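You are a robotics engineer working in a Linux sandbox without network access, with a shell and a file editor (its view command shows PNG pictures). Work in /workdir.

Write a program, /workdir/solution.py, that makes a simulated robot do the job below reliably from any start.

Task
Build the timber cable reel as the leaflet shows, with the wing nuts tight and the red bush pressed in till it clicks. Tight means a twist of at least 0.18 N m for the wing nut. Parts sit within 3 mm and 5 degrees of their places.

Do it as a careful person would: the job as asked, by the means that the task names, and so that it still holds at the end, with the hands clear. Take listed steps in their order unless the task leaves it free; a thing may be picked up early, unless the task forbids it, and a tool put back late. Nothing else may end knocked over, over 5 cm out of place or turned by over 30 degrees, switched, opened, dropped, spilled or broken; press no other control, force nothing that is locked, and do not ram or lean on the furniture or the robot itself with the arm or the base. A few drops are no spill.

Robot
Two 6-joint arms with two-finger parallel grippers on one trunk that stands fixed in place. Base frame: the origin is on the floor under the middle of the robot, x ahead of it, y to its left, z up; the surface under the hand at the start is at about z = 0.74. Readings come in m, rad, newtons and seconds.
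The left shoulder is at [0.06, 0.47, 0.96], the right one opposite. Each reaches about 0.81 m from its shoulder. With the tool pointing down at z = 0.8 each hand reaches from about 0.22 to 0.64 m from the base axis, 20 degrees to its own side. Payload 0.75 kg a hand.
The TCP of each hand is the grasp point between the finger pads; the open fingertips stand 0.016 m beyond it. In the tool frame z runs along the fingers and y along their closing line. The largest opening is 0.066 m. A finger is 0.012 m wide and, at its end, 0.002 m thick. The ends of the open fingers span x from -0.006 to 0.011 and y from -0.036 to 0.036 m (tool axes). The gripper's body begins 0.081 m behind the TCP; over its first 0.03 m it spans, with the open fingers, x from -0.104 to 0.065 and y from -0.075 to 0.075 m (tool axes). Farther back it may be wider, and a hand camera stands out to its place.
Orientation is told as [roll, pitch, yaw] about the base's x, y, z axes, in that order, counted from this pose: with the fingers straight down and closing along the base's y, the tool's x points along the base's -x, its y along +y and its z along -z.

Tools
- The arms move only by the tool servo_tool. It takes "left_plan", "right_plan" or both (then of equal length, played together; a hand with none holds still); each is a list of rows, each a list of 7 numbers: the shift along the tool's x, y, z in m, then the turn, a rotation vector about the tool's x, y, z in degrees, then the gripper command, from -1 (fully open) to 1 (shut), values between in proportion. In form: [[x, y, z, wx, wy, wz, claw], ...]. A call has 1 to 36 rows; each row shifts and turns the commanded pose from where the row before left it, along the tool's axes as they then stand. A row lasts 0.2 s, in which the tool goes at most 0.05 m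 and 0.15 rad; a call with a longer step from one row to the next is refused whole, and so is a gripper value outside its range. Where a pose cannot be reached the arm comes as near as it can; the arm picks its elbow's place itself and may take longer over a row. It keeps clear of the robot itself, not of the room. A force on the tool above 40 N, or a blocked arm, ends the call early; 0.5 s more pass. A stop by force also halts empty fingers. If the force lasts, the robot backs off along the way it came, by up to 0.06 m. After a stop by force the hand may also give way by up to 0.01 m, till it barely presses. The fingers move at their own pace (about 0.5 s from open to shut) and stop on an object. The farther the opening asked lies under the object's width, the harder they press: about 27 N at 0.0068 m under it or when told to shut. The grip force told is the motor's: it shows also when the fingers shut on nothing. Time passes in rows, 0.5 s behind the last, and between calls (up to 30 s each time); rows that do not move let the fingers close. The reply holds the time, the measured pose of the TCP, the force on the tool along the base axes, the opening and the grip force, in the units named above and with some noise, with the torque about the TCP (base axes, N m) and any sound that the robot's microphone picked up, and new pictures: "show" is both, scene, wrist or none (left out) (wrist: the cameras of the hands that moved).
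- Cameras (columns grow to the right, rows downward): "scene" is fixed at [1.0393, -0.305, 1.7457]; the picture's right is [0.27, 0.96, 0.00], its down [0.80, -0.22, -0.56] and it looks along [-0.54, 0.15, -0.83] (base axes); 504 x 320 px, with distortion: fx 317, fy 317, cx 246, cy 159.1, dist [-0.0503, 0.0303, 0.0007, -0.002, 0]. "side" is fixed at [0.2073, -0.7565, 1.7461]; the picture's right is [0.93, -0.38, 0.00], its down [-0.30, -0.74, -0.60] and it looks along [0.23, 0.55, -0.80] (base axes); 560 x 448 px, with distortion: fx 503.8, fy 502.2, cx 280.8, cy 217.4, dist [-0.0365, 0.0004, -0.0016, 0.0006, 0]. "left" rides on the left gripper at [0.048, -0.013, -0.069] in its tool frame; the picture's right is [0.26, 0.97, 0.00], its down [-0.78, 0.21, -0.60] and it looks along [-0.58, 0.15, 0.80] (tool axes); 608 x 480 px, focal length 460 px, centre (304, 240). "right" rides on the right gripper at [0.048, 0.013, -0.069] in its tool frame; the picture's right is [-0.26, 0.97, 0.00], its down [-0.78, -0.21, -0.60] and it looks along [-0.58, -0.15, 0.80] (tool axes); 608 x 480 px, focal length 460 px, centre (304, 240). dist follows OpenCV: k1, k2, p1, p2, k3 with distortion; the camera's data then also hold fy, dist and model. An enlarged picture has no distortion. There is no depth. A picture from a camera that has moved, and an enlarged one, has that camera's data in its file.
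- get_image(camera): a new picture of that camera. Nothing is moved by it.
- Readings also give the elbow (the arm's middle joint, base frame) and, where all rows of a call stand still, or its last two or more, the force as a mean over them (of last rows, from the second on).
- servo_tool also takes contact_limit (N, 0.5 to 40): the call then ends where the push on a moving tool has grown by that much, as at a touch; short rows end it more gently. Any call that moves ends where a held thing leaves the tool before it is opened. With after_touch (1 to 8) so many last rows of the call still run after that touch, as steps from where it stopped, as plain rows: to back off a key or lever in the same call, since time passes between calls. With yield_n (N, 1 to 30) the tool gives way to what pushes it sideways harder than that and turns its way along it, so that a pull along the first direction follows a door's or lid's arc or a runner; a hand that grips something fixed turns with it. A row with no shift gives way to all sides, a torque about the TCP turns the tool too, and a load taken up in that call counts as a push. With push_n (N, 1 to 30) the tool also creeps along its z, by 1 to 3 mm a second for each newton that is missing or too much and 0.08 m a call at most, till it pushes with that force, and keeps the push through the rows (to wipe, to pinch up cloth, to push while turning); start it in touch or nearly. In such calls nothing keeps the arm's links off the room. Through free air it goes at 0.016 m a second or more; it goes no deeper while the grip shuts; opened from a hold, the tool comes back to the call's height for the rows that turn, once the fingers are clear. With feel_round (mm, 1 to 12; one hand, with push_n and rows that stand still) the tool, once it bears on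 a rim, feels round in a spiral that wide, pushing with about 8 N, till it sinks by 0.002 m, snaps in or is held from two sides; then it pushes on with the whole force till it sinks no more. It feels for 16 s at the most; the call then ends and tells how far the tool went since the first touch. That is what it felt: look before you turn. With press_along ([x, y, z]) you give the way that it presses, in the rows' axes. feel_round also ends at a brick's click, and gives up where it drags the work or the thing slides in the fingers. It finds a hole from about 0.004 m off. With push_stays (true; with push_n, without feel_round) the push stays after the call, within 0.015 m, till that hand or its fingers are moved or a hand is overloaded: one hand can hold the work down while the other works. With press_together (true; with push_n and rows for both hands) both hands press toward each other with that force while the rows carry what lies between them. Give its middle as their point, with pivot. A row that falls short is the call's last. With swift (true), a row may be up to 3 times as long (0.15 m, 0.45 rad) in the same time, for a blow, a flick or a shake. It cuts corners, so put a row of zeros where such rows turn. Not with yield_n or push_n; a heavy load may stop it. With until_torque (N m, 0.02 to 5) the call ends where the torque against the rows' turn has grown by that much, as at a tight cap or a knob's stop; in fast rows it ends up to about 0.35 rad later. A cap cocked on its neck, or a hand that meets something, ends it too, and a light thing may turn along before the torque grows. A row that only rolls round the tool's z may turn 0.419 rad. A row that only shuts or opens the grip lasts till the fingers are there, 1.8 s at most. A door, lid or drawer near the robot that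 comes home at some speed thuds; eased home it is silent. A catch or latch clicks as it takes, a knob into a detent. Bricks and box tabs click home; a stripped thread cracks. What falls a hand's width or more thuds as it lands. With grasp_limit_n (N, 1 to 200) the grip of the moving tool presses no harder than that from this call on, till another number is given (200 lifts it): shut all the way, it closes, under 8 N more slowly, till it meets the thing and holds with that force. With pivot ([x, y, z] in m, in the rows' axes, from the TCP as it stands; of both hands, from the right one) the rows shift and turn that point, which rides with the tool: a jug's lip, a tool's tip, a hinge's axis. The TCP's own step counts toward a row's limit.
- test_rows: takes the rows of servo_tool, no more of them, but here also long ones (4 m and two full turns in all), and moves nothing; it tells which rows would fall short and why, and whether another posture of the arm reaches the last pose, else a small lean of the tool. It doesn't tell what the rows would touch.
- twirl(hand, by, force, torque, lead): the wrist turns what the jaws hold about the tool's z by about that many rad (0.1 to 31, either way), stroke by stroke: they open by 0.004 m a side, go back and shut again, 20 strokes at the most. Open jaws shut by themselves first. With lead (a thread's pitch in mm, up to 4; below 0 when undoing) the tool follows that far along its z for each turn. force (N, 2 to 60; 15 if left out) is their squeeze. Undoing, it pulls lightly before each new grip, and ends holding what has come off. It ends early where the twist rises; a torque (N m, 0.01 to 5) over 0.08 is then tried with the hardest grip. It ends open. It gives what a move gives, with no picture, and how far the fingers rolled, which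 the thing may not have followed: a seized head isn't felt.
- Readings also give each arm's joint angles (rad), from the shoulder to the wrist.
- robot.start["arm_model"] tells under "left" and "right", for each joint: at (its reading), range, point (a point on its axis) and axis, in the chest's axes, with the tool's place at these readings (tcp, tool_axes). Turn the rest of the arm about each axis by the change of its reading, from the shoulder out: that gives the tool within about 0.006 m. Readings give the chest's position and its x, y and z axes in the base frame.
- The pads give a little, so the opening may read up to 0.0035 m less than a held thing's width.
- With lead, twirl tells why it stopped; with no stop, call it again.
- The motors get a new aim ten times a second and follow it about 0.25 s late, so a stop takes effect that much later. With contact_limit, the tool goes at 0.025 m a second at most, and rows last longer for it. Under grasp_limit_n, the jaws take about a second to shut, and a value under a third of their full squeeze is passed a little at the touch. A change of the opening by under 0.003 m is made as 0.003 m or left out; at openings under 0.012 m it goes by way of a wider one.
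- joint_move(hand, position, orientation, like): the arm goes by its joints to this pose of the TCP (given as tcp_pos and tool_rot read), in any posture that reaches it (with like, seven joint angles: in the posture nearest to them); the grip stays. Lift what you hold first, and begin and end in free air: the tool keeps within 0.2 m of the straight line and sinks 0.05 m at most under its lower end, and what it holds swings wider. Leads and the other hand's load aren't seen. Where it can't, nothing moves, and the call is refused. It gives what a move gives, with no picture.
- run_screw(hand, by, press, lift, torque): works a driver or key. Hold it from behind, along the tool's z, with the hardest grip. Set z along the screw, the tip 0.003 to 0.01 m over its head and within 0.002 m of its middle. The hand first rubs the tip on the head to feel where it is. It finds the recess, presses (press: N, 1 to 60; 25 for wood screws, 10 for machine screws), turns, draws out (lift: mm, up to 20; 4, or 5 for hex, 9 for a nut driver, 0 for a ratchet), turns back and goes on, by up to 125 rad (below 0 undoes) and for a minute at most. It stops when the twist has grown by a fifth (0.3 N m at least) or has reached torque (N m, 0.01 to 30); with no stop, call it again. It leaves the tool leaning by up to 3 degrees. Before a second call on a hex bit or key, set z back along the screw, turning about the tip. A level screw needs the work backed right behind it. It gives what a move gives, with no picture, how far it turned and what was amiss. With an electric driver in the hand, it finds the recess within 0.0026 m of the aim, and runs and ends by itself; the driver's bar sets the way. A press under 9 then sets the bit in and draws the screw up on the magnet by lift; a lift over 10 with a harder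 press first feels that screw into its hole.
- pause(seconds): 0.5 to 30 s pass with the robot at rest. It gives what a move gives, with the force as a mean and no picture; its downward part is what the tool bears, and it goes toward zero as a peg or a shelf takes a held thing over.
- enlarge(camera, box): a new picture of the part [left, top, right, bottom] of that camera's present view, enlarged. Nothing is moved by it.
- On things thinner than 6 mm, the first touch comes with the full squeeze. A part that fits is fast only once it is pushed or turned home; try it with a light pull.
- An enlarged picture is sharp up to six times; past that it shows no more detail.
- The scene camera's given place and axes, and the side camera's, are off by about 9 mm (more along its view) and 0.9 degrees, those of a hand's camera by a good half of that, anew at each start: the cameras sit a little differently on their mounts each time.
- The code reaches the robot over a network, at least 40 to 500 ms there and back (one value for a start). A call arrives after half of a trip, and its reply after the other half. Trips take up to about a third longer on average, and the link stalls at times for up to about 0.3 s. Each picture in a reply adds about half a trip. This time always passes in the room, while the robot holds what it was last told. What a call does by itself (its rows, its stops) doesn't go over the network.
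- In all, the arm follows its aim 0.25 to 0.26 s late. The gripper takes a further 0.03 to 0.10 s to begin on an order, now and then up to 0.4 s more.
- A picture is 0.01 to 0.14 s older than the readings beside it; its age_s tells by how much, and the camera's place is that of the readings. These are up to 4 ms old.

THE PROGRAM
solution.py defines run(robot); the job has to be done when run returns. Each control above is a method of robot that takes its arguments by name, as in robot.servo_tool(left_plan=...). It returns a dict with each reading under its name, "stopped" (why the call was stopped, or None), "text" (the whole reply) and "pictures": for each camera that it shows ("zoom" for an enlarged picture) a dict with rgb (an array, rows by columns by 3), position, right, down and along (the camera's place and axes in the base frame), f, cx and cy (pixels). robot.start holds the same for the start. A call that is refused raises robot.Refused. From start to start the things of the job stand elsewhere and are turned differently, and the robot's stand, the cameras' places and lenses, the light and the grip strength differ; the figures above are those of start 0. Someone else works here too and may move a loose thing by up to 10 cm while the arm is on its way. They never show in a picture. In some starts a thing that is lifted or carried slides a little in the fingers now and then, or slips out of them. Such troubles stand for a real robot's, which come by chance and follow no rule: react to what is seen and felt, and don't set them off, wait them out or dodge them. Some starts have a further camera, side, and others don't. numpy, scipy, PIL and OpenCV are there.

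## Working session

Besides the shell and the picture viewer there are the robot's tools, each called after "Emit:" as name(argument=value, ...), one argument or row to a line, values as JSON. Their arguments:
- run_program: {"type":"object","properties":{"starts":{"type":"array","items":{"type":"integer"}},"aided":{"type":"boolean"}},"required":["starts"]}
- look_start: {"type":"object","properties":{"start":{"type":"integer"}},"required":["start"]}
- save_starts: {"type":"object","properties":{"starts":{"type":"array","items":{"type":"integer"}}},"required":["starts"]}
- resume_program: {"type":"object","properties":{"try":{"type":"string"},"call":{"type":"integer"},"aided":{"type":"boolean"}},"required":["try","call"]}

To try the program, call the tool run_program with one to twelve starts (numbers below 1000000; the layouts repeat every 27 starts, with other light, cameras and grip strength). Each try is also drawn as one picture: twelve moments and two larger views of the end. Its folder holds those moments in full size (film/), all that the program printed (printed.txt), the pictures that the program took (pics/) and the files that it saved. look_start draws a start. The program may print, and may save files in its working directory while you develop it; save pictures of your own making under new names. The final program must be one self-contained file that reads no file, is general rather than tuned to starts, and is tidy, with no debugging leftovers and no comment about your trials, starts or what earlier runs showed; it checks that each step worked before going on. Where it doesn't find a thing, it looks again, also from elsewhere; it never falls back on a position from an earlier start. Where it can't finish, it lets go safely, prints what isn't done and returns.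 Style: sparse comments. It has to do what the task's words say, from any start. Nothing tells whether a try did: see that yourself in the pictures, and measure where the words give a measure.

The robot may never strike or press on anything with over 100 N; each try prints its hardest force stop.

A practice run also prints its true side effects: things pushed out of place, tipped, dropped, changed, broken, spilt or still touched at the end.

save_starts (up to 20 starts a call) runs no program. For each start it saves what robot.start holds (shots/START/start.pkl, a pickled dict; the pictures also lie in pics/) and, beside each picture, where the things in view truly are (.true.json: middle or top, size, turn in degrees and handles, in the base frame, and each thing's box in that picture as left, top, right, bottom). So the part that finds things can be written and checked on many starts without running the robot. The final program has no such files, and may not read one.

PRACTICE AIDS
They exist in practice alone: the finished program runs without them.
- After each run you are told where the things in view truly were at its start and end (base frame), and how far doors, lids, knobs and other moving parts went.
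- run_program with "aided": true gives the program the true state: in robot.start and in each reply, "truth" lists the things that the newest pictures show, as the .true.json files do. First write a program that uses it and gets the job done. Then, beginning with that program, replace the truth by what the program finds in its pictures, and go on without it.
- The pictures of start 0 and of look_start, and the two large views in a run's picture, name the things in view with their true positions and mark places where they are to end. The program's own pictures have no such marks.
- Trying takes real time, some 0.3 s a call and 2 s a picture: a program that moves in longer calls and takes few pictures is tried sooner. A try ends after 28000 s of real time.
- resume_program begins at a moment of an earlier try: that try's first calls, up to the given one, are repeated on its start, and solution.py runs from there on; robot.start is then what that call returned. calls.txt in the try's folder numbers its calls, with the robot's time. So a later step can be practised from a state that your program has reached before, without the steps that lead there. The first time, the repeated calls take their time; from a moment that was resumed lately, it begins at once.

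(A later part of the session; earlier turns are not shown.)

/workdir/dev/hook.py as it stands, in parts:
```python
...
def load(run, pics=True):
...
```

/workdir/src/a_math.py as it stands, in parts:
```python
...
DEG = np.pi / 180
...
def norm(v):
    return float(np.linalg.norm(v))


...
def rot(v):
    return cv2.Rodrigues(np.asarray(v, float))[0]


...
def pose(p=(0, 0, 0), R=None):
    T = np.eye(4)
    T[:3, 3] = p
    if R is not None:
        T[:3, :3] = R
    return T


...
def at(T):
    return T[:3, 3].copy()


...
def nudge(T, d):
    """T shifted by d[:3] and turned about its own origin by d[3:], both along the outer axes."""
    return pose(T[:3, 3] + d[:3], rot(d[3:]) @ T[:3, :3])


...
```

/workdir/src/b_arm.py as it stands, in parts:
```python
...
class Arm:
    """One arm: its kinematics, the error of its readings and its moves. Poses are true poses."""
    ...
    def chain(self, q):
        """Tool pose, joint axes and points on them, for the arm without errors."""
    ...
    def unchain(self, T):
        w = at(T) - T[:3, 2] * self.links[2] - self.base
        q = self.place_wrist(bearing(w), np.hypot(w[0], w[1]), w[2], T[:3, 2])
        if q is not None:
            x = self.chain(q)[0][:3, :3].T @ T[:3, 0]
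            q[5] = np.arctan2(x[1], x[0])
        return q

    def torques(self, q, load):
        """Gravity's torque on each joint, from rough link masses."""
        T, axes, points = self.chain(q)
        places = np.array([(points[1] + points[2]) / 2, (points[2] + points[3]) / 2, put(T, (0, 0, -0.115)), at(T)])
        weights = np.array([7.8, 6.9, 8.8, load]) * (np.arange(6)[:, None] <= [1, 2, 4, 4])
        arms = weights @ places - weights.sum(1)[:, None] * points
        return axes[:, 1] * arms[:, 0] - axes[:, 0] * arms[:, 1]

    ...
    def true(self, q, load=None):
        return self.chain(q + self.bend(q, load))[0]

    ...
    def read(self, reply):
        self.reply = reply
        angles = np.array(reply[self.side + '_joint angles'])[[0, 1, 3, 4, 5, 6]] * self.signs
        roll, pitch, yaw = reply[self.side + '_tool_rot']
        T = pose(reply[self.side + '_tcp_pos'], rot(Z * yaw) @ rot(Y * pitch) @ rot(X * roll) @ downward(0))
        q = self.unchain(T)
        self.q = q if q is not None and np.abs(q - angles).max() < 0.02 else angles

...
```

```bash
cd /workdir; cat src/x_collect.py dev/hook.py dev/ef.py dev/geo3.py
```

```text
import sys; sys.path.insert(0,'/workdir/dev')
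from hook import Logged
def run(robot):
    robot=Logged(robot)
    rng=np.random.default_rng(1)
    T={}
    for t in robot.start['truth']: T.setdefault(t['name'],[]).append(t)
    F=np.array(T['lower flange'][0]['centre']); F[2]=.77
    for side in('right','left'):
        a=Arm(robot,side); home=a.q.copy()
        goals=[]
        while len(goals)<26:
            R=rot(np.r_[rng.normal(size=2)*.45,0])@downward(rng.uniform(-np.pi,np.pi))
            C=pose((0,0,0),R)@a.lens
            d=C[:3,:3]@unit(np.array([rng.uniform(-.1,.1),rng.uniform(-.28,-.15),1]))
            if d[2]>-.62: continue
            p=F-d*rng.uniform(.27,.42)-at(C)
            if p[2]<.96 or p[0]>.62 or p[0]<.22 or R[2,2]>-.55: continue
            q=a.solve(pose(p,R),.12)
            if q is not None: goals.append(q)
        goals.sort(key=lambda q:q[5])
        for i,q in enumerate(goals):
            ok=a.follow(a.arc(q),settle=1,show='wrist')
            print(side,ok,np.round(gap(a.tool,a.true(q))*[1e3,1e3,1e3,57,57,57],1))
            if i in(5,15):
                for j in(0,3,4,5):
                    for sg in(1,-1):
                        e=np.zeros(6);e[j]=sg*.06
                        a.follow([q+e,q+e,q+e,q+e/2,q],settle=1,show='wrist')
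        a.follow(a.arc(a.solve(pose((.3,-.4*a.mirror,1.05),downward(0)))))
import pickle, time
class Logged:
    """Wraps the robot and logs every call."""
    def __init__(s, robot, n0=0):
        s._r=robot; s.start=robot.start; s.Refused=robot.Refused; s.n=n0; s._f=open('log.pkl','wb'); s.t0=time.time(); s.npic=0
        s._dump('start',{},robot.start)
    def _dump(s,name,k,r):
        q={a:b for a,b in r.items() if a!='pictures'}
        q['pictures']={c:{a:b for a,b in p.items() if a!='rgb'} for c,p in r.get('pictures',{}).items()}
        for c in q['pictures']: q['pictures'][c]['sum']=int(r['pictures'][c]['rgb'][::7,::7].sum()); s.npic+=1
        pickle.dump((s.n,name,k,q),s._f); s._f.flush()
    def __getattr__(s,name):
        f=getattr(s._r,name)
        def g(**k):
            r=f(**k); s.n+=1; s._dump(name,k,r); return r
        return g
def load(run, pics=True):
    import glob, cv2, os, json, numpy as np
    d=run if '/' in run else '/workdir/runs/'+run
    L=[]
    with open(d+'/log.pkl','rb') as f:
        while True:
            try: L.append(pickle.load(f))
            except EOFError: break
    files={}
    for j in sorted(glob.glob(d+'/pics/*.json'),key=lambda x:int(os.path.basename(x).split('_')[0])):
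        if j.endswith('true.json'): continue
        files.setdefault(os.path.basename(j).split('_')[1][:-5],[]).append((j[:-5]+'.png',json.load(open(j))))
    for n,name,k,r in L:
        for c,p in r['pictures'].items():
            fl=files.get(c,[])
            for i,(fn,js) in enumerate(fl):
                if np.allclose(js['position'],p['position'],atol=1e-6) and abs(js['cx']-p['cx'])<.06 and abs(js.get('age_s',0)-p.get('age_s',0))<1e-6:
                    p['file']=fn; del fl[:i+1]; break
    return L
def pic(p):
    import cv2
    q=dict(p); q['rgb']=cv2.imread(p['file'])[...,::-1].copy(); return q
import numpy as np, cv2, pickle
from scipy.spatial.transform import Rotation as Rot
from scipy.optimize import least_squares
def rv(v): return Rot.from_rotvec(v).as_matrix()
def lg(R): return Rot.from_matrix(R).as_rotvec()
def rz(a): return rv([0,0,a])
class View:
    def __init__(s,pic):
        s.rgb=pic['rgb']; s.f=pic['f']; s.c=np.array([pic['cx'],pic['cy']])-0.5
        R=np.stack([pic['right'],pic['down'],pic['along']],1); U,_,V=np.linalg.svd(R); s.R=U@V; s.p=np.array(pic['position'],float)
        s.img=cv2.GaussianBlur(np.sqrt(s.rgb.astype(np.float32)),(0,0),0.7)
        s.dark=cv2.dilate((cv2.GaussianBlur(s.rgb.max(2),(0,0),2)<52).astype(np.uint8),np.ones((7,7)))
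    def proj(s,P,R=None,p=None):
        q=(P-(s.p if p is None else p))@(s.R if R is None else R)
        return q[...,:2]/q[...,2:]*s.f+s.c
    def ray(s,uv):
        uv=np.asarray(uv,float); d=np.concatenate([(uv-s.c)/s.f,np.ones(uv.shape[:-1]+(1,))],-1)@s.R.T
        return d
    def onz(s,uv,z):
        d=s.ray(uv); return s.p+d*((z-s.p[2])/d[...,2])[...,None]
    def search(s,u,n,r,step=0.5):
        o=np.arange(-r-1,r+1.01,step); t=np.stack([-n[:,1],n[:,0]],1)
        prof=0
        for k in(-1.2,0,1.2):
            q=(u[:,None]+o[None,:,None]*n[:,None]+k*t[:,None]).astype(np.float32)
            prof=prof+cv2.remap(s.img,q[...,0],q[...,1],cv2.INTER_LINEAR,borderMode=cv2.BORDER_REPLICATE)/3
        g=np.linalg.norm(prof[:,2:]-prof[:,:-2],axis=2)/(2*step); o=o[1:-1]
        pk=(g[:,1:-1]>=g[:,2:])&(g[:,1:-1]>g[:,:-2])
        sc=np.where(pk,np.minimum(g[:,1:-1],1.5)*np.exp(-0.5*(o[1:-1]/(0.8*r))**2),0); i=sc.argmax(1)+1; a=np.arange(len(u))
        d=0.5*(g[a,i-1]-g[a,i+1])/np.minimum(g[a,i-1]-2*g[a,i]+g[a,i+1],-1e-6)
        return o[i]+np.clip(d,-1,1)*step, np.where(sc.max(1)>0,g[a,i],0)
def circle(r,z,n=60,c=(0,0)):
    a=(np.arange(n)+.5)*2*np.pi/n
    return np.stack([c[0]+r*np.cos(a),c[1]+r*np.sin(a),np.full(n,z)],1),np.stack([-np.sin(a),np.cos(a),0*a],1)
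def seg(a,b,n):
    a=np.array(a,float);b=np.array(b,float);t=((np.arange(n)+.5)/n)[:,None]
    return a+(b-a)*t,np.tile((b-a)/np.linalg.norm(b-a),(n,1))
def cyl(c,r,z0,z1,eye,n=8):
    d=np.array([eye[0]-c[0],eye[1]-c[1]]); L=np.linalg.norm(d); a0=np.arctan2(d[1],d[0]); da=np.arccos(min(1,r/L)); out=[]
    for a in(a0+da,a0-da):
        x,y=c[0]+r*np.cos(a),c[1]+r*np.sin(a); out.append(seg((x,y,z0),(x,y,z1),n))
    return np.vstack([o[0] for o in out]),np.vstack([o[1] for o in out])
def draw(v,P,R=None,p=None,scale=2,img=None,col=(0,0,255)):
    if img is None: img=cv2.resize(v.rgb[...,::-1],None,fx=scale,fy=scale,interpolation=cv2.INTER_CUBIC)
    for u in v.proj(P,R,p):
        if np.all(np.abs(u)<5000): cv2.circle(img,tuple(int(x) for x in np.round(((u+.5)*scale-.5)*16)),16,col,-1,cv2.LINE_AA,4)
    return img
from ef import *
from scipy.sparse import lil_matrix
names=['h','rg','ro','rr','zt','rod','rh','gd']
def model(g,eye):
    h,rg,ro,rr,zt,rod,rh,gd=g
    parts=[circle(.12,h,90),circle(rg,h,60),circle(rh,h,24)]
    for k in range(8):
        a,b=k*np.pi/4,(k+1)*np.pi/4
        parts.append(seg((ro*np.cos(a),ro*np.sin(a),h),(ro*np.cos(b),ro*np.sin(b),h),6))
    for k in range(4):
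        a=np.pi/4+k*np.pi/2;c=(rr*np.cos(a),rr*np.sin(a))
        parts+= [circle(rod,zt,12,c),cyl(c,rod,h+.01,zt-.004,eye,12)]
    return np.vstack([p[0] for p in parts]),np.vstack([p[1] for p in parts])
def corr(v,P,T,R,p,r):
    u=v.proj(P,R,p); t=v.proj(P+T*1e-3,R,p)-u; t/=np.linalg.norm(t,axis=1)[:,None]; n=np.c_[t[:,1],-t[:,0]]
    ok=(u[:,0]>3)&(u[:,0]<604)&(u[:,1]>3)&(u[:,1]<476)
    ui=np.clip(u,0,[607,479]).astype(int); ok&=v.dark[ui[:,1],ui[:,0]]==0
    d,s=v.search(u,n,r); ok&=s>0.15
    return u+n*d[:,None],n,ok
def fitpose(v,R,p,g,radii,sel=None):
    for r in radii:
        P,T=model(g,p)
        if sel is not None: P,T=P[sel],T[sel]
        q,n,ok=corr(v,P,T,R,p,r)
        f=lambda x: np.r_[((v.proj(P[ok],rv(x[:3])@R,p+x[3:])-q[ok])*n[ok]).sum(1),x[:3]*10,x[3:]*(300 if sel is not None else 30)]
        s=least_squares(f,np.zeros(6),x_scale=[1,1,1,.3,.3,.3],loss='cauchy',f_scale=max(.5,r/5))
        R=rv(s.x[:3])@R;p=p+s.x[3:]
    return R,p,np.median(abs(s.fun[:-6])),ok.sum()
if __name__=='__main__':
    g=np.array([.016,.082,.068,.0556,.126,.003,.0135,.008])
    out=[]
    for run,F,yaw in(('005_start20',[0.316,-0.107,0.74],-8),('005_start0',[.445,-.088,.74],-9)):
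        L=pickle.load(open(f'/workdir/runs/{run}/log.pkl','rb'));F=np.array(F);RF=rz(np.radians(yaw))
        for i in range(0,19):
            v=View(L[i]['pictures']['right']); R=RF.T@v.R;p=RF.T@(v.p-F)
            img=v.img; rgb=cv2.GaussianBlur(v.rgb.astype(np.float32),(0,0),2)
            w=((rgb[...,0]-rgb[...,2])/(rgb.sum(2)+30)>.15).astype(np.float32)
            v.img=np.repeat(cv2.GaussianBlur(w,(0,0),1.5)[...,None],3,2)*3
            R,p,e,n=fitpose(v,R,p,g,[50,30,15],slice(0,90)); v.img=img
            R,p,e,n=fitpose(v,R,p,g,[6,3],slice(0,150))
            best=None
            for dy in(-.05,0,.05):
                c=fitpose(v,rz(dy)@R,rz(dy)@p,g,[10,6,4,2.5,2])
                if best is None or c[2]<best[2]: best=c
            R,p,e,n=best
            out.append([run,i,v,R,p,e,F,RF,L[i]])
    good=[o for o in out if o[5]<.95 and (o[0],o[1]) not in (("005_start20",0),("005_start20",2),("005_start20",12),("005_start0",12))]
    for it in range(8):
        C=[corr(o[2],*model(g,o[4]),o[3],o[4],2) for o in good]
        def f(x):
            return np.concatenate([((o[2].proj(model(g+x[:8],o[4])[0][c[2]],rv(x[8+6*k:11+6*k])@o[3],o[4]+x[11+6*k:14+6*k])-c[0][c[2]])*c[1][c[2]]).sum(1) for k,(o,c) in enumerate(zip(good,C))]+[x[[0,7]]*1e6])
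        S=lil_matrix((sum(c[2].sum() for c in C)+2,8+6*len(good)));S[:,:8]=1;a=0
        for k,c in enumerate(C): S[a:a+c[2].sum(),8+6*k:14+6*k]=1;a+=c[2].sum()
        s=least_squares(f,np.zeros(8+6*len(good)),jac_sparsity=S,x_scale='jac',loss='soft_l1',f_scale=.3,max_nfev=15)
        g=g+s.x[:8]
        for k,o in enumerate(good): o[3]=rv(s.x[8+6*k:11+6*k])@o[3];o[4]=o[4]+s.x[11+6*k:14+6*k]
        print(dict(zip(names,np.round(g*1e3,2).tolist())),np.median(abs(s.fun)))
    for run,i,v,R,p,e,F,RF,l in out:
        Rt=RF@R;pt=RF@p+F
        tcp=pt+Rt@v.R.T@(np.array(l['right_tcp_pos'])-v.p)
        print(run[-2:],i,round(e,2),'rot',np.round(np.degrees(lg(Rt@v.R.T)),1),'in cam',np.round(np.degrees(lg(v.R.T@Rt)),1),'cam',np.round((pt-v.p)*1e3,1),'tcp',np.round((tcp-l['right_tcp_pos'])*1e3,1))
    pickle.dump([(o[0],o[1],o[5],o[7]@o[3],o[7]@o[4]+o[6],o[2].R,o[2].p,{k:x for k,x in o[8].items() if k!='pictures'}) for o in out],open('poses.pkl','wb'))
    o=out[15]; a=draw(o[2],model(g,o[4])[0],o[3],o[4],3)
    cv2.imwrite('/workdir/v/a.png',a[0:1100,400:1700])
```

```bash
cd /workdir; cat mont.py; ls start0/pics runs/004_start0/pics | head -120 | tr '\n' ' '; python3 -c "
import json
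for t in json.load(open('shots/0/pics/000_side.true.json')) if isinstance(json.load(open('shots/0/pics/000_side.true.json')),list) else json.load(open('shots/0/pics/000_side.true.json')).items(): print(t)
" | cut -c1-400 | head -30
```

```text
import cv2,sys,numpy as np,os
def mont(files,out,cols=3,w=None):
    im=[cv2.imread(f) if isinstance(f,str) else f for f in files]
    H,W=480,608
    if w: H,W=int(480*w/608),w
    o=[]
    for f,i in zip(files,im):
        i=cv2.resize(i,(W,H),interpolation=cv2.INTER_AREA)
        if isinstance(f,str): cv2.putText(i,os.path.basename(f),(4,14),0,0.5,(0,255,255),1)
        o.append(i)
    while len(o)%cols: o.append(np.zeros_like(o[0]))
    cv2.imwrite(out,np.vstack([np.hstack(o[i:i+cols]) for i in range(0,len(o),cols)]))
if __name__=='__main__':
    mont(sys.argv[3:],'/workdir/v/a.png',int(sys.argv[1]),int(sys.argv[2]))
runs/004_start0/pics: 000_left.json 000_left.png 000_right.json 000_right.png 000_scene.json 000_scene.png 000_side.json 000_side.png 001_right.json 001_right.png 071_right.json 071_right.png 072_right.json 072_right.png 074_right.json 074_right.png 075_right.json 075_right.png 079_right.json 079_right.png 083_right.json 083_right.png 086_left.json 086_left.png 087_left.json 087_left.png 090_left.json 090_left.png 091_left.json 091_left.png 093_zoom.json 093_zoom.png 095_left.json 095_left.png  start0/pics: 000_left.json 000_left.png 000_right.json 000_right.png 000_scene.json 000_scene.png 000_side.json 000_side.png ('time_s', 0.0)
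('things', [{'name': 'lower flange', 'centre': [0.445, -0.088, 0.803], 'size': [0.24, 0.24, 0.126], 'yaw': -9.0, 'tilt': 0, 'foot_top_z': [0.74, 0.866], 'box': [221, 180, 320, 272]}, {'name': 'spindle tube', 'centre': [0.594, -0.295, 0.797], 'size': [0.026, 0.026, 0.114], 'yaw': -57.0, 'tilt': 0, 'foot_top_z': [0.74, 0.854], 'box': [358, 246, 377, 283]}, {'name': 'upper flange', 'centre': [0.575, 
```

View /workdir/start0/pics/000_side.png

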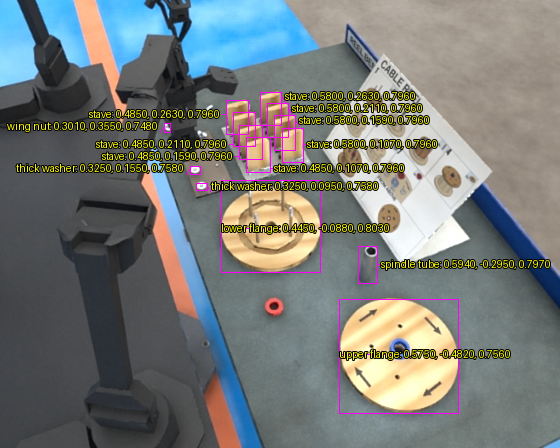

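```bash
cd /workdir; P=runs/004_start0/pics; python3 mont.py 3 608 $P/071_right.png $P/074_right.png $P/079_right.png $P/083_right.png $P/086_left.png $P/087_left.png $P/090_left.png $P/091_left.png $P/095_left.png
```

```text
(no output)
```

View /workdir/v/a.png

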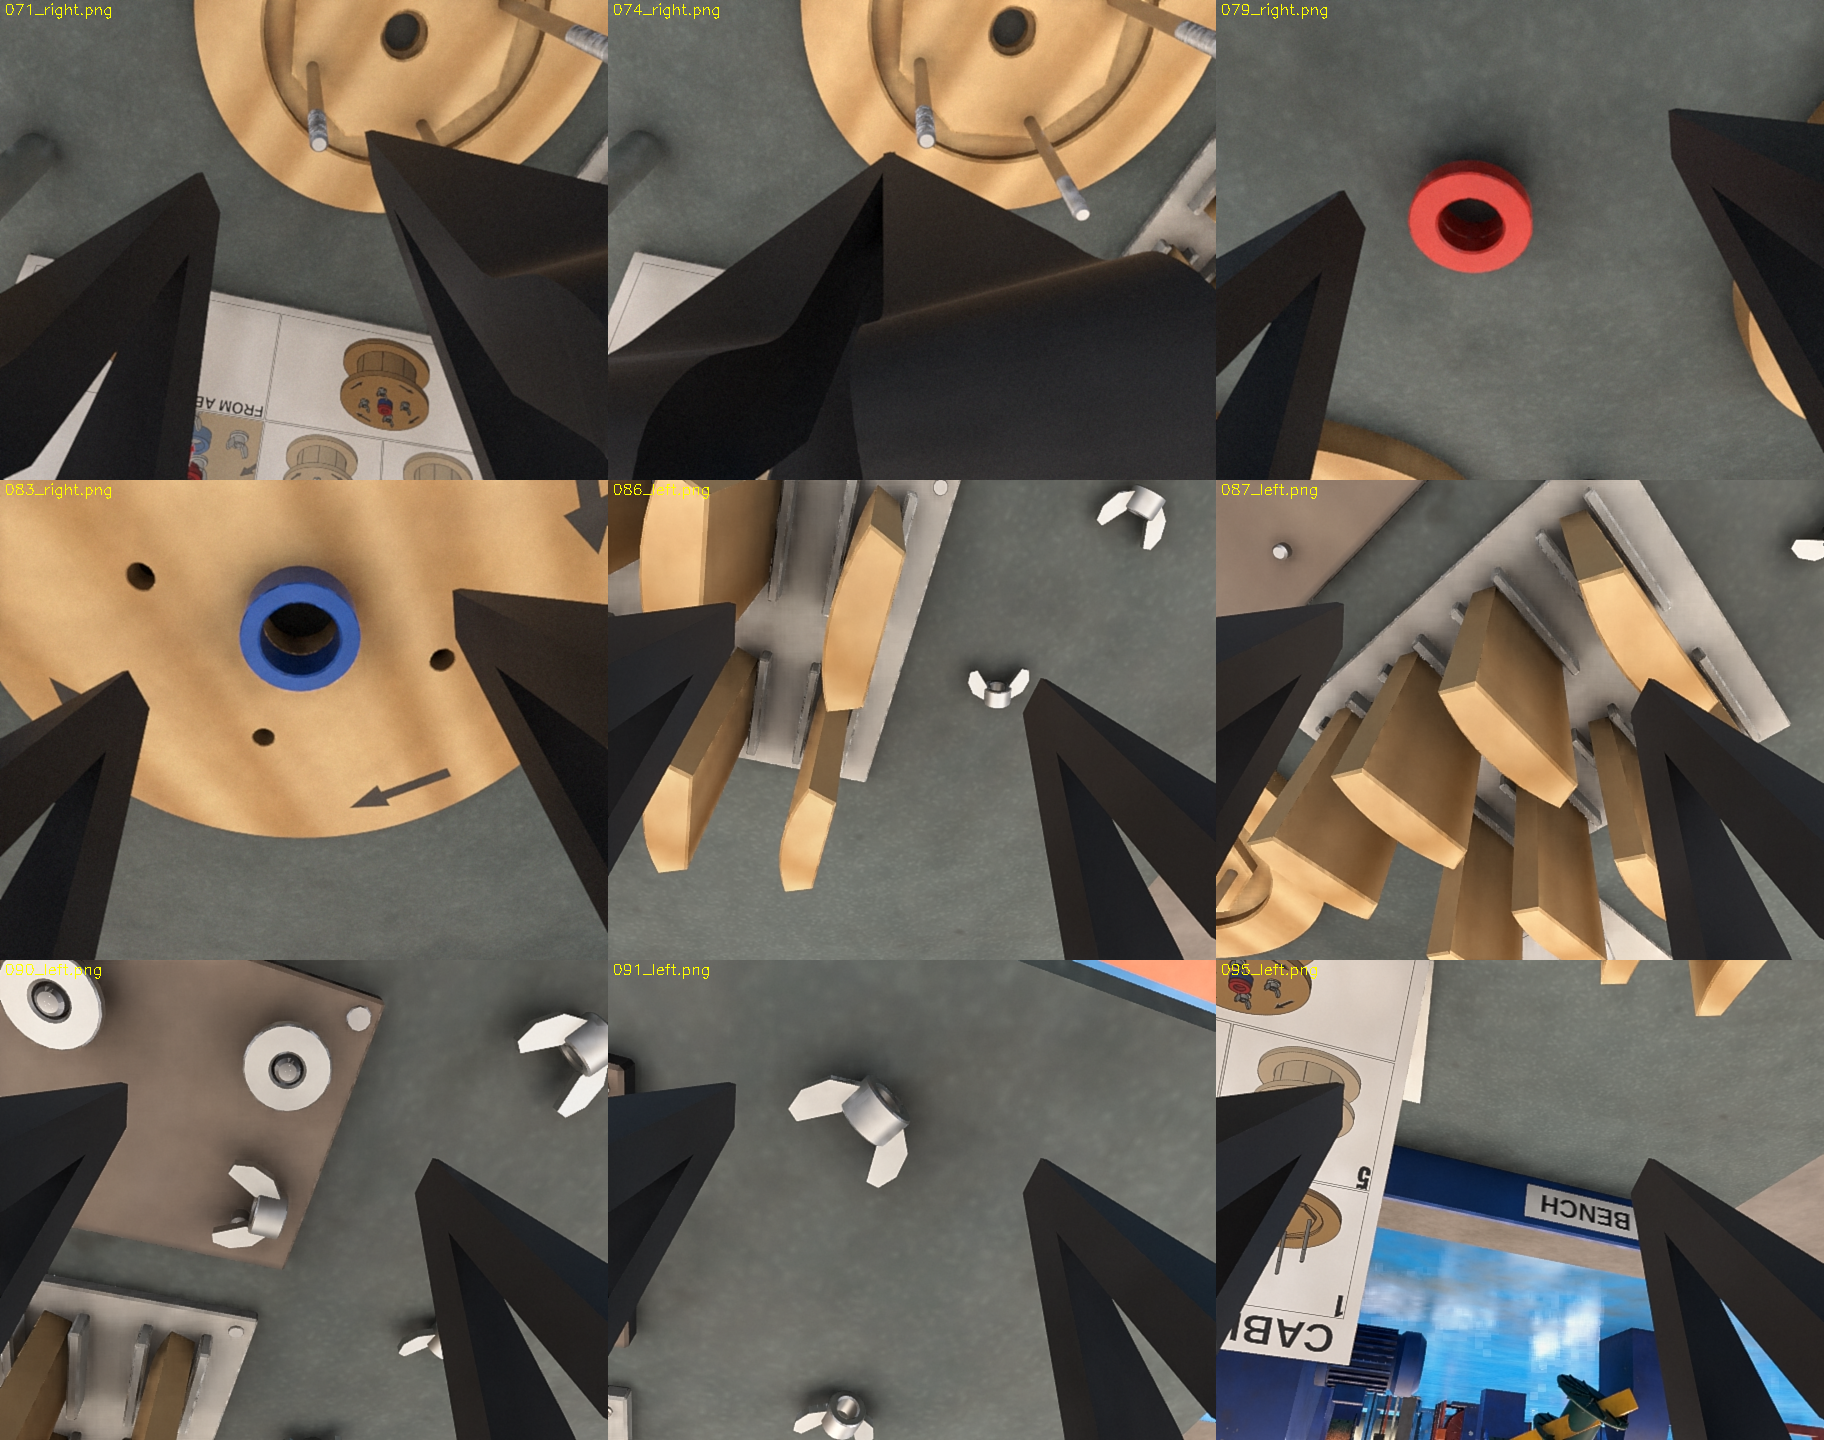

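```bash
cd /workdir; cat > dev/lib.py <<'E'
import glob
_src=''.join(open(f).read()+'\n' for f in sorted(glob.glob('/workdir/src/[a-w]_*.py')))
open('/tmp/_lib_src.py','w').write(_src)
exec(compile(_src,'/tmp/_lib_src.py','exec'))
from hook import load,pic
import pickle,sys
np.set_printoptions(precision=2,suppress=True,linewidth=170)
class Fake:
    def __init__(s,start): s.start=start
E
cat > dev/cmd1.py <<'E'
from lib import *
from scipy.optimize import least_squares
for run in ['007_start4','007_start6','007_start13']:
  L=load(run)
  for side in('right','left'):
    a=Arm(Fake(L[0][3]),side); T0=a.chain(a.q)[0]
    D=np.eye(4); rec=[]
    for n,name,k,r in L[1:]:
        if side+'_plan' not in k: continue
        Ds=[]
        for row in k[side+'_plan']:
            D=D@pose(row[:3],rot(np.array(row[3:6])*DEG)); Ds.append(D)
        a.read(r)
        if r['stopped'] or 'out of reach' in r['text']: print('stop',n,r['text'][:200])
        T,ax,pt=a.chain(a.q); F=np.array(r[side+'_contact_force']); M=np.array(r[side+'_wrist_torque'])
        tau=(np.cross(ax,at(T)-pt)@F+ax@M)
        rec.append((Ds,a.q.copy(),tau,a.torques(a.q,0)))
    def f(x):
        return np.concatenate([a.unchain(nudge(T0,x)@Ds[-1])-q for Ds,q,_,_ in rec])
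    s=least_squares(lambda x:f(x)-0,np.zeros(6))
    T1=nudge(T0,s.x); E=f(s.x).reshape(-1,6)*1e3; tau=np.array([r[2] for r in rec])
    print(run,side,'init',s.x*1e3)
    for j in range(6):
        A=np.c_[tau[:,j],np.ones(len(tau))]; c=np.linalg.lstsq(A,E[:,j],rcond=None)[0]
        print('  j',j,'std',E[:,j].std().round(1),'mrad/Nm',c,'res',(E[:,j]-A@c).std().round(2))
    if run=='007_start4' and side=='right':
        for (Ds,q,t,g),e in list(zip(rec,E))[:20]:
            qs=[a.unchain(T1@D) for D in Ds[-3:]]
            print(len(Ds),(qs[-1]-qs[0])*1e3,e,t,g[1:3])
E
cd dev; python3 cmd1.py; python3 -c "
from hook import load
L=load('007_start4'); print(L[2][3]['text']); print(L[2][3].keys()); print(L[2][3]['pictures'])"
```

```text
007_start4 right init [-0.35 -0.25 -0.92  2.08  4.26 -0.59]
  j 0 std 3.9 mrad/Nm [0.46 0.01] res 3.87
  j 1 std 11.6 mrad/Nm [-3.11 -1.25] res 11.3
  j 2 std 7.8 mrad/Nm [-1.74 -1.06] res 6.84
  j 3 std 4.9 mrad/Nm [-1.7   0.12] res 4.88
  j 4 std 5.7 mrad/Nm [ 0.31 -2.2 ] res 5.68
  j 5 std 5.6 mrad/Nm [-43.67   0.63] res 5.46
32 [   6.22    5.55   -2.26  -32.28  -17.76 -226.05] [-0.97  3.68  1.64 -0.74 -9.49 -2.8 ] [-0.79  1.17  3.23  0.57  2.65  0.01] [7.44 3.82]
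3 [   3.22   32.85  -12.2   -15.95   -8.51 -112.96] [ -0.13  -0.62  10.15   3.78 -14.53  -5.84] [-1.23  0.56  2.41  0.31  2.21  0.05] [7.45 3.83]
10 [-59.19  -9.6   23.46  65.6  -21.45   6.17] [  4.35 -21.51  12.92  -3.79 -10.28   3.98] [-0.14 -0.45 -3.58 -0.09 -2.57 -0.02] [7.05 3.94]
9 [-51.25   8.67   5.87  62.32  19.1   13.94] [ 4.85  5.98  4.23 -7.84  0.79 13.03] [ 0.07 -1.75 -1.42  0.32 -0.43 -0.03] [7.18 3.75]
9 [ 74.12 -10.79  -6.35 -98.52   9.24  43.11] [  1.23 -16.89  -4.71  -8.4    0.88   8.13] [-0.21  2.13  1.2   0.18 -0.1   0.03] [6.81 3.92]
5 [   9.75  143.94 -203.54   -3.74  122.87   45.6 ] [ 4.27 -0.7   3.36 -3.47  2.33  6.65] [-0.64  1.89  3.79  0.31  3.22 -0.  ] [8.73 3.71]
5 [  72.31 -109.93  125.56  -84.13  -40.76   50.51] [ -4.4  -25.73  12.95  -2.34  -8.74  -3.42] [ 0.66  0.36 -2.79 -0.45 -2.21  0.  ] [6.5 3.8]
6 [-30.19   0.37  -0.54   0.11   0.03  -0.28] [-4.43  3.03  3.24  3.47 -4.58 -4.74] [ 0.64 -0.75 -0.96 -0.14 -0.37  0.01] [6.51 3.79]
6 [30.2  -0.11  0.09 -0.22  0.1   0.2 ] [ -5.65 -12.16  -5.57   2.31  -5.45  -9.06] [ 0.16  0.77 -0.2   0.13 -0.41  0.04] [6.44 3.8 ]
6 [  0.     0.     0.   -30.03  -0.39   0.11] [-1.68  7.1  -3.89 -0.74 -0.8   1.09] [-1.2   0.18  2.24  0.31  1.61  0.02] [6.5  3.81]
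6 [ 0.    0.    0.   30.03 -0.16 -0.11] [0.52 7.15 3.44 6.71 0.65 2.03] [ 0.43 -1.26 -1.45 -0.41 -0.37  0.01] [6.51 3.8 ]
6 [ -0.    -0.    -0.     0.08 -30.    -0.02] [-0.43  2.17 -0.28 -0.04 -1.55 -0.38] [ 0.35  0.27  0.22  0.19  0.18 -0.02] [6.54 3.81]
6 [ 0.   -0.    0.   -0.08 30.    0.02] [  1.1  -15.65   4.52  -1.01  -0.24  -3.06] [ 0.92  0.84 -1.32  0.03 -1.63 -0.01] [6.47 3.81]
6 [  0.  -0.   0.  -0.  -0. -30.] [ -1.83   5.12  -3.88   0.91  -6.39 -14.46] [-1.13  0.2   1.97  0.26  1.57  0.04] [6.52 3.8 ]
6 [ 0.  0.  0.  0.  0. 30.] [ -2.5  -13.86   3.64   0.37  -1.89   3.33] [ 0.8   0.7  -1.16 -0.06 -1.37 -0.02] [6.47 3.8 ]
14 [-47.46 -12.61   4.6   51.99  13.35  27.05] [ 8.33 -6.21 -1.94 -6.58  1.18 13.67] [-0.18  0.45 -1.04 -0.07 -1.17  0.04] [5.42 3.82]
8 [  72.05  104.22 -186.34  -88.19  103.91   25.71] [-3.4   0.47  7.39 -0.73 -7.72  3.49] [-1.37  0.73  2.69  0.02  2.74 -0.04] [7.78 3.45]
6 [-38.99 -29.34  47.39  36.57 -48.22  22.59] [ -2.12 -21.63  12.47   2.06 -10.06   3.29] [ 1.01 -0.52 -3.65 -0.04 -3.16  0.  ] [7.21 3.68]
5 [-33.38  32.61  38.76  47.3  -16.23  35.42] [-0.21 10.27 -3.42  0.57 -0.05  4.25] [-0.25 -0.78 -1.71 -0.27 -0.91 -0.05] [7.17 3.67]
7 [-46.04 -14.66  40.86  56.51 -23.28  19.73] [  0.37 -16.64   8.88   1.17  -9.28  -0.55] [-0.54 -0.08 -3.26  0.19 -2.36 -0.01] [6.61 3.64]
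007_start4 left init [ 1.38  0.58 -0.24 17.47 -4.77 -0.99]
  j 0 std 3.5 mrad/Nm [ 0.27 -0.03] res 3.49
  j 1 std 13.7 mrad/Nm [ 3.9  -4.47] res 13.36
  j 2 std 9.9 mrad/Nm [-2.11  1.38] res 7.98
  j 3 std 6.1 mrad/Nm [-9.89  0.51] res 5.88
  j 4 std 7.0 mrad/Nm [ 0.55 -2.4 ] res 6.91
  j 5 std 6.1 mrad/Nm [-35.73   2.2 ] res 5.78
007_start6 right init [ 0.02  0.11 -0.77  0.48  3.81  1.47]
  j 0 std 3.5 mrad/Nm [-0.97  0.09] res 3.44
  j 1 std 12.1 mrad/Nm [ 1.61 -2.75] res 12.0
  j 2 std 10.7 mrad/Nm [-1.78 -0.05] res 9.84
  j 3 std 4.7 mrad/Nm [-5.52  0.68] res 4.51
  j 4 std 6.4 mrad/Nm [ 1.03 -1.3 ] res 6.16
  j 5 std 5.7 mrad/Nm [-42.03   1.36] res 5.52
007_start6 left init [ 0.78 -0.1   0.97 13.51 -5.38 -1.05]
  j 0 std 3.9 mrad/Nm [-0.45  0.01] res 3.9
  j 1 std 12.6 mrad/Nm [ 1.21 -3.27] res 12.52
  j 2 std 9.9 mrad/Nm [-2.39  0.97] res 7.4
  j 3 std 6.7 mrad/Nm [2.17 1.44] res 6.68
  j 4 std 5.2 mrad/Nm [ 0.57 -3.59] res 5.07
  j 5 std 8.5 mrad/Nm [-54.24   2.26] res 8.1
007_start13 right init [-0.09 -0.32  0.01  2.83  3.91  0.61]
  j 0 std 3.4 mrad/Nm [-0.3   0.04] res 3.43
  j 1 std 11.8 mrad/Nm [ 1.49 -2.48] res 11.75
  j 2 std 8.4 mrad/Nm [-2.09 -1.45] res 6.51
  j 3 std 4.8 mrad/Nm [-5.6  -0.17] res 4.66
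  j 4 std 5.3 mrad/Nm [ 0.7  -0.97] res 5.1
  j 5 std 5.0 mrad/Nm [-41.83  -0.28] res 4.74
007_start13 left init [ 0.98 -0.6  -1.05 14.99  0.66  1.19]
  j 0 std 3.1 mrad/Nm [-0.14  0.01] res 3.14
  j 1 std 13.7 mrad/Nm [ 3.9 -4.5] res 13.14
  j 2 std 8.9 mrad/Nm [-1.97 -1.42] res 6.99
  j 3 std 5.8 mrad/Nm [ 1.44 -0.29] res 5.75
  j 4 std 5.4 mrad/Nm [ 0.56 -1.55] res 5.27
  j 5 std 6.3 mrad/Nm [-72.     0.14] res 5.34
clock: 8.4
left_tcp_pos: [0.4665, 0.3571, 0.9981]
left_tool_rot: [0.007, 0.014, -0.003]
left_contact_force: [-0.5, -0.1, 0.3]
left_wrist_torque: [-0.05, 0.06, 0.0]
left_width: 0.0659
left_grasp_force: 0.1
left_joint angles: [0.272, 0.236, 0.0, 1.468, -0.002, 1.454, 0.269]
left_elbow: [0.183, 0.4361, 1.2381]
right_tcp_pos: [0.3628, -0.022, 1.0714]
right_tool_rot: [0.471, 0.414, -2.217]
right_contact_force: [-3.6, -9.0, -2.8]
right_wrist_torque: [-0.08, 0.21, -0.12]
right_width: 0.0659
right_grasp_force: 0.0
right_joint angles: [1.173, 0.452, 0.0, 1.016, -0.562, 1.417, -2.78]
right_elbow: [0.132, -0.3002, 1.204]
right joints allow a turn about the tool's z of: [5.76, -0.175]
chest position: [-0.0, 0.0001, 0.9601]
chest axes: [[1.0, 0.0, 0.0], [0.0, 1.0, 0.0], [0.0, 0.0, 1.0]]
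dict_keys(['stopped', 'text', 'clock', 'left_tcp_pos', 'left_tool_rot', 'left_contact_force', 'left_wrist_torque', 'left_width', 'left_grasp_force', 'left_joint angles', 'left_elbow', 'right_tcp_pos', 'right_tool_rot', 'right_contact_force', 'right_wrist_torque', 'right_width', 'right_grasp_force', 'right_joint angles', 'right_elbow', "right joints allow a turn about the tool's z of", 'chest position', 'chest axes', 'truth', 'pictures'])
{'right': {'position': array([0.3572, 0.004 , 1.1525]), 'right': array([ 0.4424, -0.8464,  0.2966]), 'down': array([-0.8953, -0.4361,  0.0909]), 'along': array([ 0.0524, -0.3058, -0.9507]), 'f': 460.5, 'cx': 304.0, 'cy': 240.0, 'age_s': 0.019, 'sum': 1838087, 'file': '/workdir/runs/007_start4/pics/003_right.png'}}
```

```bash
cd /workdir; cat > dev/tab.py <<'E'
import json,glob,pickle,numpy as np
for s in range(27):
    T={}
    for f in glob.glob(f'shots/{s}/pics/*.true.json'):
        for t in json.load(open(f))['things']: T.setdefault(t['name'],{})[tuple(t['centre'])]=t
    st=pickle.load(open(f'shots/{s}/start.pkl','rb'))
    R=np.array([.06,-.47]);Lf=np.array([.06,.47])
    g=lambda n:[np.array(k) for k in T.get(n,{})]
    d=lambda n,S:[round(float(np.linalg.norm(k[:2]-S)),2) for k in g(n)]
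    F=g('lower flange')
    print(s,'F',F[0] if F else None,d('lower flange',R),d('lower flange',Lf),'tube',[k[:2].tolist() for k in g('spindle tube')],d('spindle tube',R),'up',[k[:2].tolist() for k in g('upper flange')],d('upper flange',R),'st',min(d('stave',Lf)or[0]),max(d('stave',Lf)or[0]),sorted({t['yaw'] for t in T.get('stave',{}).values()}),round(st['chest position'][2],3))
E
python3 dev/tab.py; cat top.py
```

```text
0 F [ 0.445 -0.088  0.803] [0.54] [0.68] tube [[0.594, -0.295]] [0.56] up [[0.575, -0.482]] [0.52] st 0.47 0.63 [-90.0] 0.96
1 F [ 0.362 -0.129  0.803] [0.46] [0.67] tube [[0.592, -0.309]] [0.56] up [[0.457, -0.491]] [0.4] st 0.45 0.63 [-90.0] 0.96
2 F [ 0.457 -0.185  0.803] [0.49] [0.77] tube [[0.483, -0.374]] [0.43] up [[0.397, -0.571]] [0.35] st 0.48 0.66 [-90.0] 0.96
3 F [ 0.567 -0.13   0.803] [0.61] [0.79] tube [[0.604, -0.306]] [0.57] up [[0.524, -0.478]] [0.46] st 0.54 0.7 [-90.0] 0.96
4 F [ 0.455 -0.069  0.803] [0.56] [0.67] tube [[0.524, -0.25]] [0.51] up [[0.431, -0.45]] [0.37] st 0.47 0.63 [-90.0] 0.96
5 F [ 0.483 -0.142  0.803] [0.54] [0.74] tube [[0.596, -0.313]] [0.56] up [[0.54, -0.539]] [0.48] st 0.5 0.66 [-90.0] 0.96
6 F [ 0.375 -0.053  0.803] [0.52] [0.61] tube [[0.542, -0.159]] [0.57] up [[0.383, -0.382]] [0.33] st 0.41 0.56 [-90.0] 0.96
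7 F [ 0.439 -0.16   0.803] [0.49] [0.74] tube [[0.484, -0.394]] [0.43] up [[0.452, -0.564]] [0.4] st 0.45 0.63 [-90.0] 0.96
8 F [ 0.466 -0.104  0.803] [0.55] [0.7] tube [[0.521, -0.289]] [0.5] up [[0.451, -0.467]] [0.39] st 0.47 0.63 [-90.0] 0.96
9 F [ 0.48  -0.1    0.803] [0.56] [0.71] tube [[0.629, -0.286]] [0.6] up [[0.447, -0.385]] [0.4] st 0.47 0.63 [-90.0] 0.96
10 F [ 0.434 -0.148  0.803] [0.49] [0.72] tube [[0.569, -0.332]] [0.53] up [[0.507, -0.575]] [0.46] st 0.45 0.63 [-90.0] 0.96
11 F [ 0.43  -0.114  0.803] [0.51] [0.69] tube [[0.591, -0.218]] [0.59] up [[0.595, -0.518]] [0.54] st 0.47 0.63 [-90.0] 0.96
12 F [ 0.511 -0.146  0.803] [0.56] [0.76] tube [[0.489, -0.301]] [0.46] up [[0.597, -0.549]] [0.54] st 0.5 0.66 [-90.0] 0.96
13 F [ 0.437 -0.057  0.803] [0.56] [0.65] tube [[0.564, -0.258]] [0.55] up [[0.411, -0.462]] [0.35] st 0.41 0.56 [-90.0] 0.96
14 F [0.388 0.041 0.803] [0.61] [0.54] tube [[0.58, -0.067]] [0.66] up [[0.491, -0.333]] [0.45] st 0.38 0.52 [-90.0] 0.96
15 F [ 0.446 -0.106  0.803] [0.53] [0.69] tube [[0.558, -0.263]] [0.54] up [[0.414, -0.513]] [0.36] st 0.43 0.59 [-90.0] 0.96
16 F [ 0.444 -0.107  0.803] [0.53] [0.69] tube [[0.512, -0.302]] [0.48] up [[0.508, -0.489]] [0.45] st 0.43 0.59 [-90.0] 0.96
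17 F [ 0.513 -0.205  0.803] [0.52] [0.81] tube [[0.54, -0.417]] [0.48] up [[0.521, -0.592]] [0.48] st 0.52 0.7 [-90.0] 0.96
18 F [ 0.438 -0.192  0.803] [0.47] [0.76] tube [[0.542, -0.354]] [0.5] up [[0.379, -0.623]] [0.35] st 0.48 0.66 [-90.0] 0.96
19 F [ 0.43  -0.15   0.803] [0.49] [0.72] tube [[0.559, -0.314]] [0.52] up [[0.407, -0.557]] [0.36] st 0.45 0.63 [-90.0] 0.96
20 F [ 0.316 -0.107  0.803] [0.44] [0.63] tube [[0.499, -0.197]] [0.52] up [[0.401, -0.438]] [0.34] st 0.39 0.56 [-90.0] 0.96
21 F [ 0.455 -0.198  0.803] [0.48] [0.78] tube [[0.57, -0.378]] [0.52] up [[0.407, -0.524]] [0.35] st 0.48 0.66 [-90.0] 0.96
22 F [ 0.496 -0.094  0.803] [0.58] [0.71] tube [[0.611, -0.276]] [0.58] up [[0.403, -0.486]] [0.34] st 0.47 0.63 [-90.0] 0.96
23 F [ 0.417 -0.102  0.803] [0.51] [0.67] tube [[0.579, -0.219]] [0.58] up [[0.4, -0.438]] [0.34] st 0.43 0.59 [-90.0] 0.96
24 F [ 0.489 -0.077  0.803] [0.58] [0.7] tube [[0.596, -0.255]] [0.58] up [[0.435, -0.525]] [0.38] st 0.47 0.63 [-90.0] 0.96
25 F [0.505 0.029 0.803] [0.67] [0.63] tube [[0.517, -0.128]] [0.57] up [[0.448, -0.378]] [0.4] st 0.44 0.58 [-90.0] 0.96
26 F [ 0.516 -0.08   0.803] [0.6] [0.71] tube [[0.602, -0.294]] [0.57] up [[0.595, -0.504]] [0.54] st 0.47 0.63 [-90.0] 0.96
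import pickle,cv2,numpy as np,json,sys
def proj(c,P):
    d=P-c['position']; x=d@c['right']; y=d@c['down']; z=d@c['along']
    x=x/z;y=y/z
    if 'dist' in c:
        k1,k2,p1,p2,k3=c['dist']; r2=x*x+y*y; s=1+k1*r2+k2*r2*r2+k3*r2**3
        x,y=x*s+2*p1*x*y+p2*(r2+2*x*x), y*s+p1*(r2+2*y*y)+2*p2*x*y
    return np.stack([c['f']*x+c['cx'],c.get('fy',c['f'])*y+c['cy']],-1)
def topview(c,z=0.745,res=0.003):
    xs=np.arange(0.95,0.1,-res); ys=np.arange(0.7,-0.8,-res)
    X,Y=np.meshgrid(xs,ys,indexing='ij')
    uv=proj(c,np.stack([X,Y,np.full_like(X,z)],-1)).astype(np.float32)
    return cv2.remap(c['rgb'][...,::-1].copy(),uv[...,0],uv[...,1],cv2.INTER_LINEAR)
if __name__=='__main__':
    a,b=int(sys.argv[1]),int(sys.argv[2])
    ims=[]
    for s in range(a,b):
        st=pickle.load(open(f'shots/{s}/start.pkl','rb'))
        i=topview(st['pictures'][sys.argv[3]]); cv2.putText(i,str(s),(4,16),0,0.6,(0,255,255),2)
        for y in(0.47,-0.47): cv2.circle(i,(int((0.7-y)/0.003),int((0.95-0.06)/0.003)),200,(0,255,0),1)
        ims.append(i)
    while len(ims)%3: ims.append(ims[0]*0)
    cv2.imwrite('v/a.png',np.vstack([np.hstack(ims[i:i+3]) for i in range(0,len(ims),3)]))
```

```bash
cd /workdir; python3 - <<'E'
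import cv2,numpy as np
P='runs/004_start0/pics/'
ims=[]
for f in ['001_right','071_right','072_right','074_right']:
    i=cv2.imread(P+f+'.png'); i=(255*(i/255.)**0.45).astype(np.uint8)
    i=cv2.resize(i,None,fx=1.5,fy=1.5,interpolation=cv2.INTER_CUBIC); ims.append(i)
cv2.imwrite('v/a.png',np.vstack([np.hstack(ims[:2]),np.hstack(ims[2:])]))
E
grep -n "width" runs/004_start0/calls.txt | head -3; sed -n '70,76p' runs/004_start0/calls.txt | cut -c1-200
```

```text
70 77.1 s servo_tool
71 79.5 s servo_tool
72 81.9 s servo_tool
73 84.9 s servo_tool
74 87.9 s servo_tool
75 89.7 s servo_tool
76 91.6 s servo_tool
```

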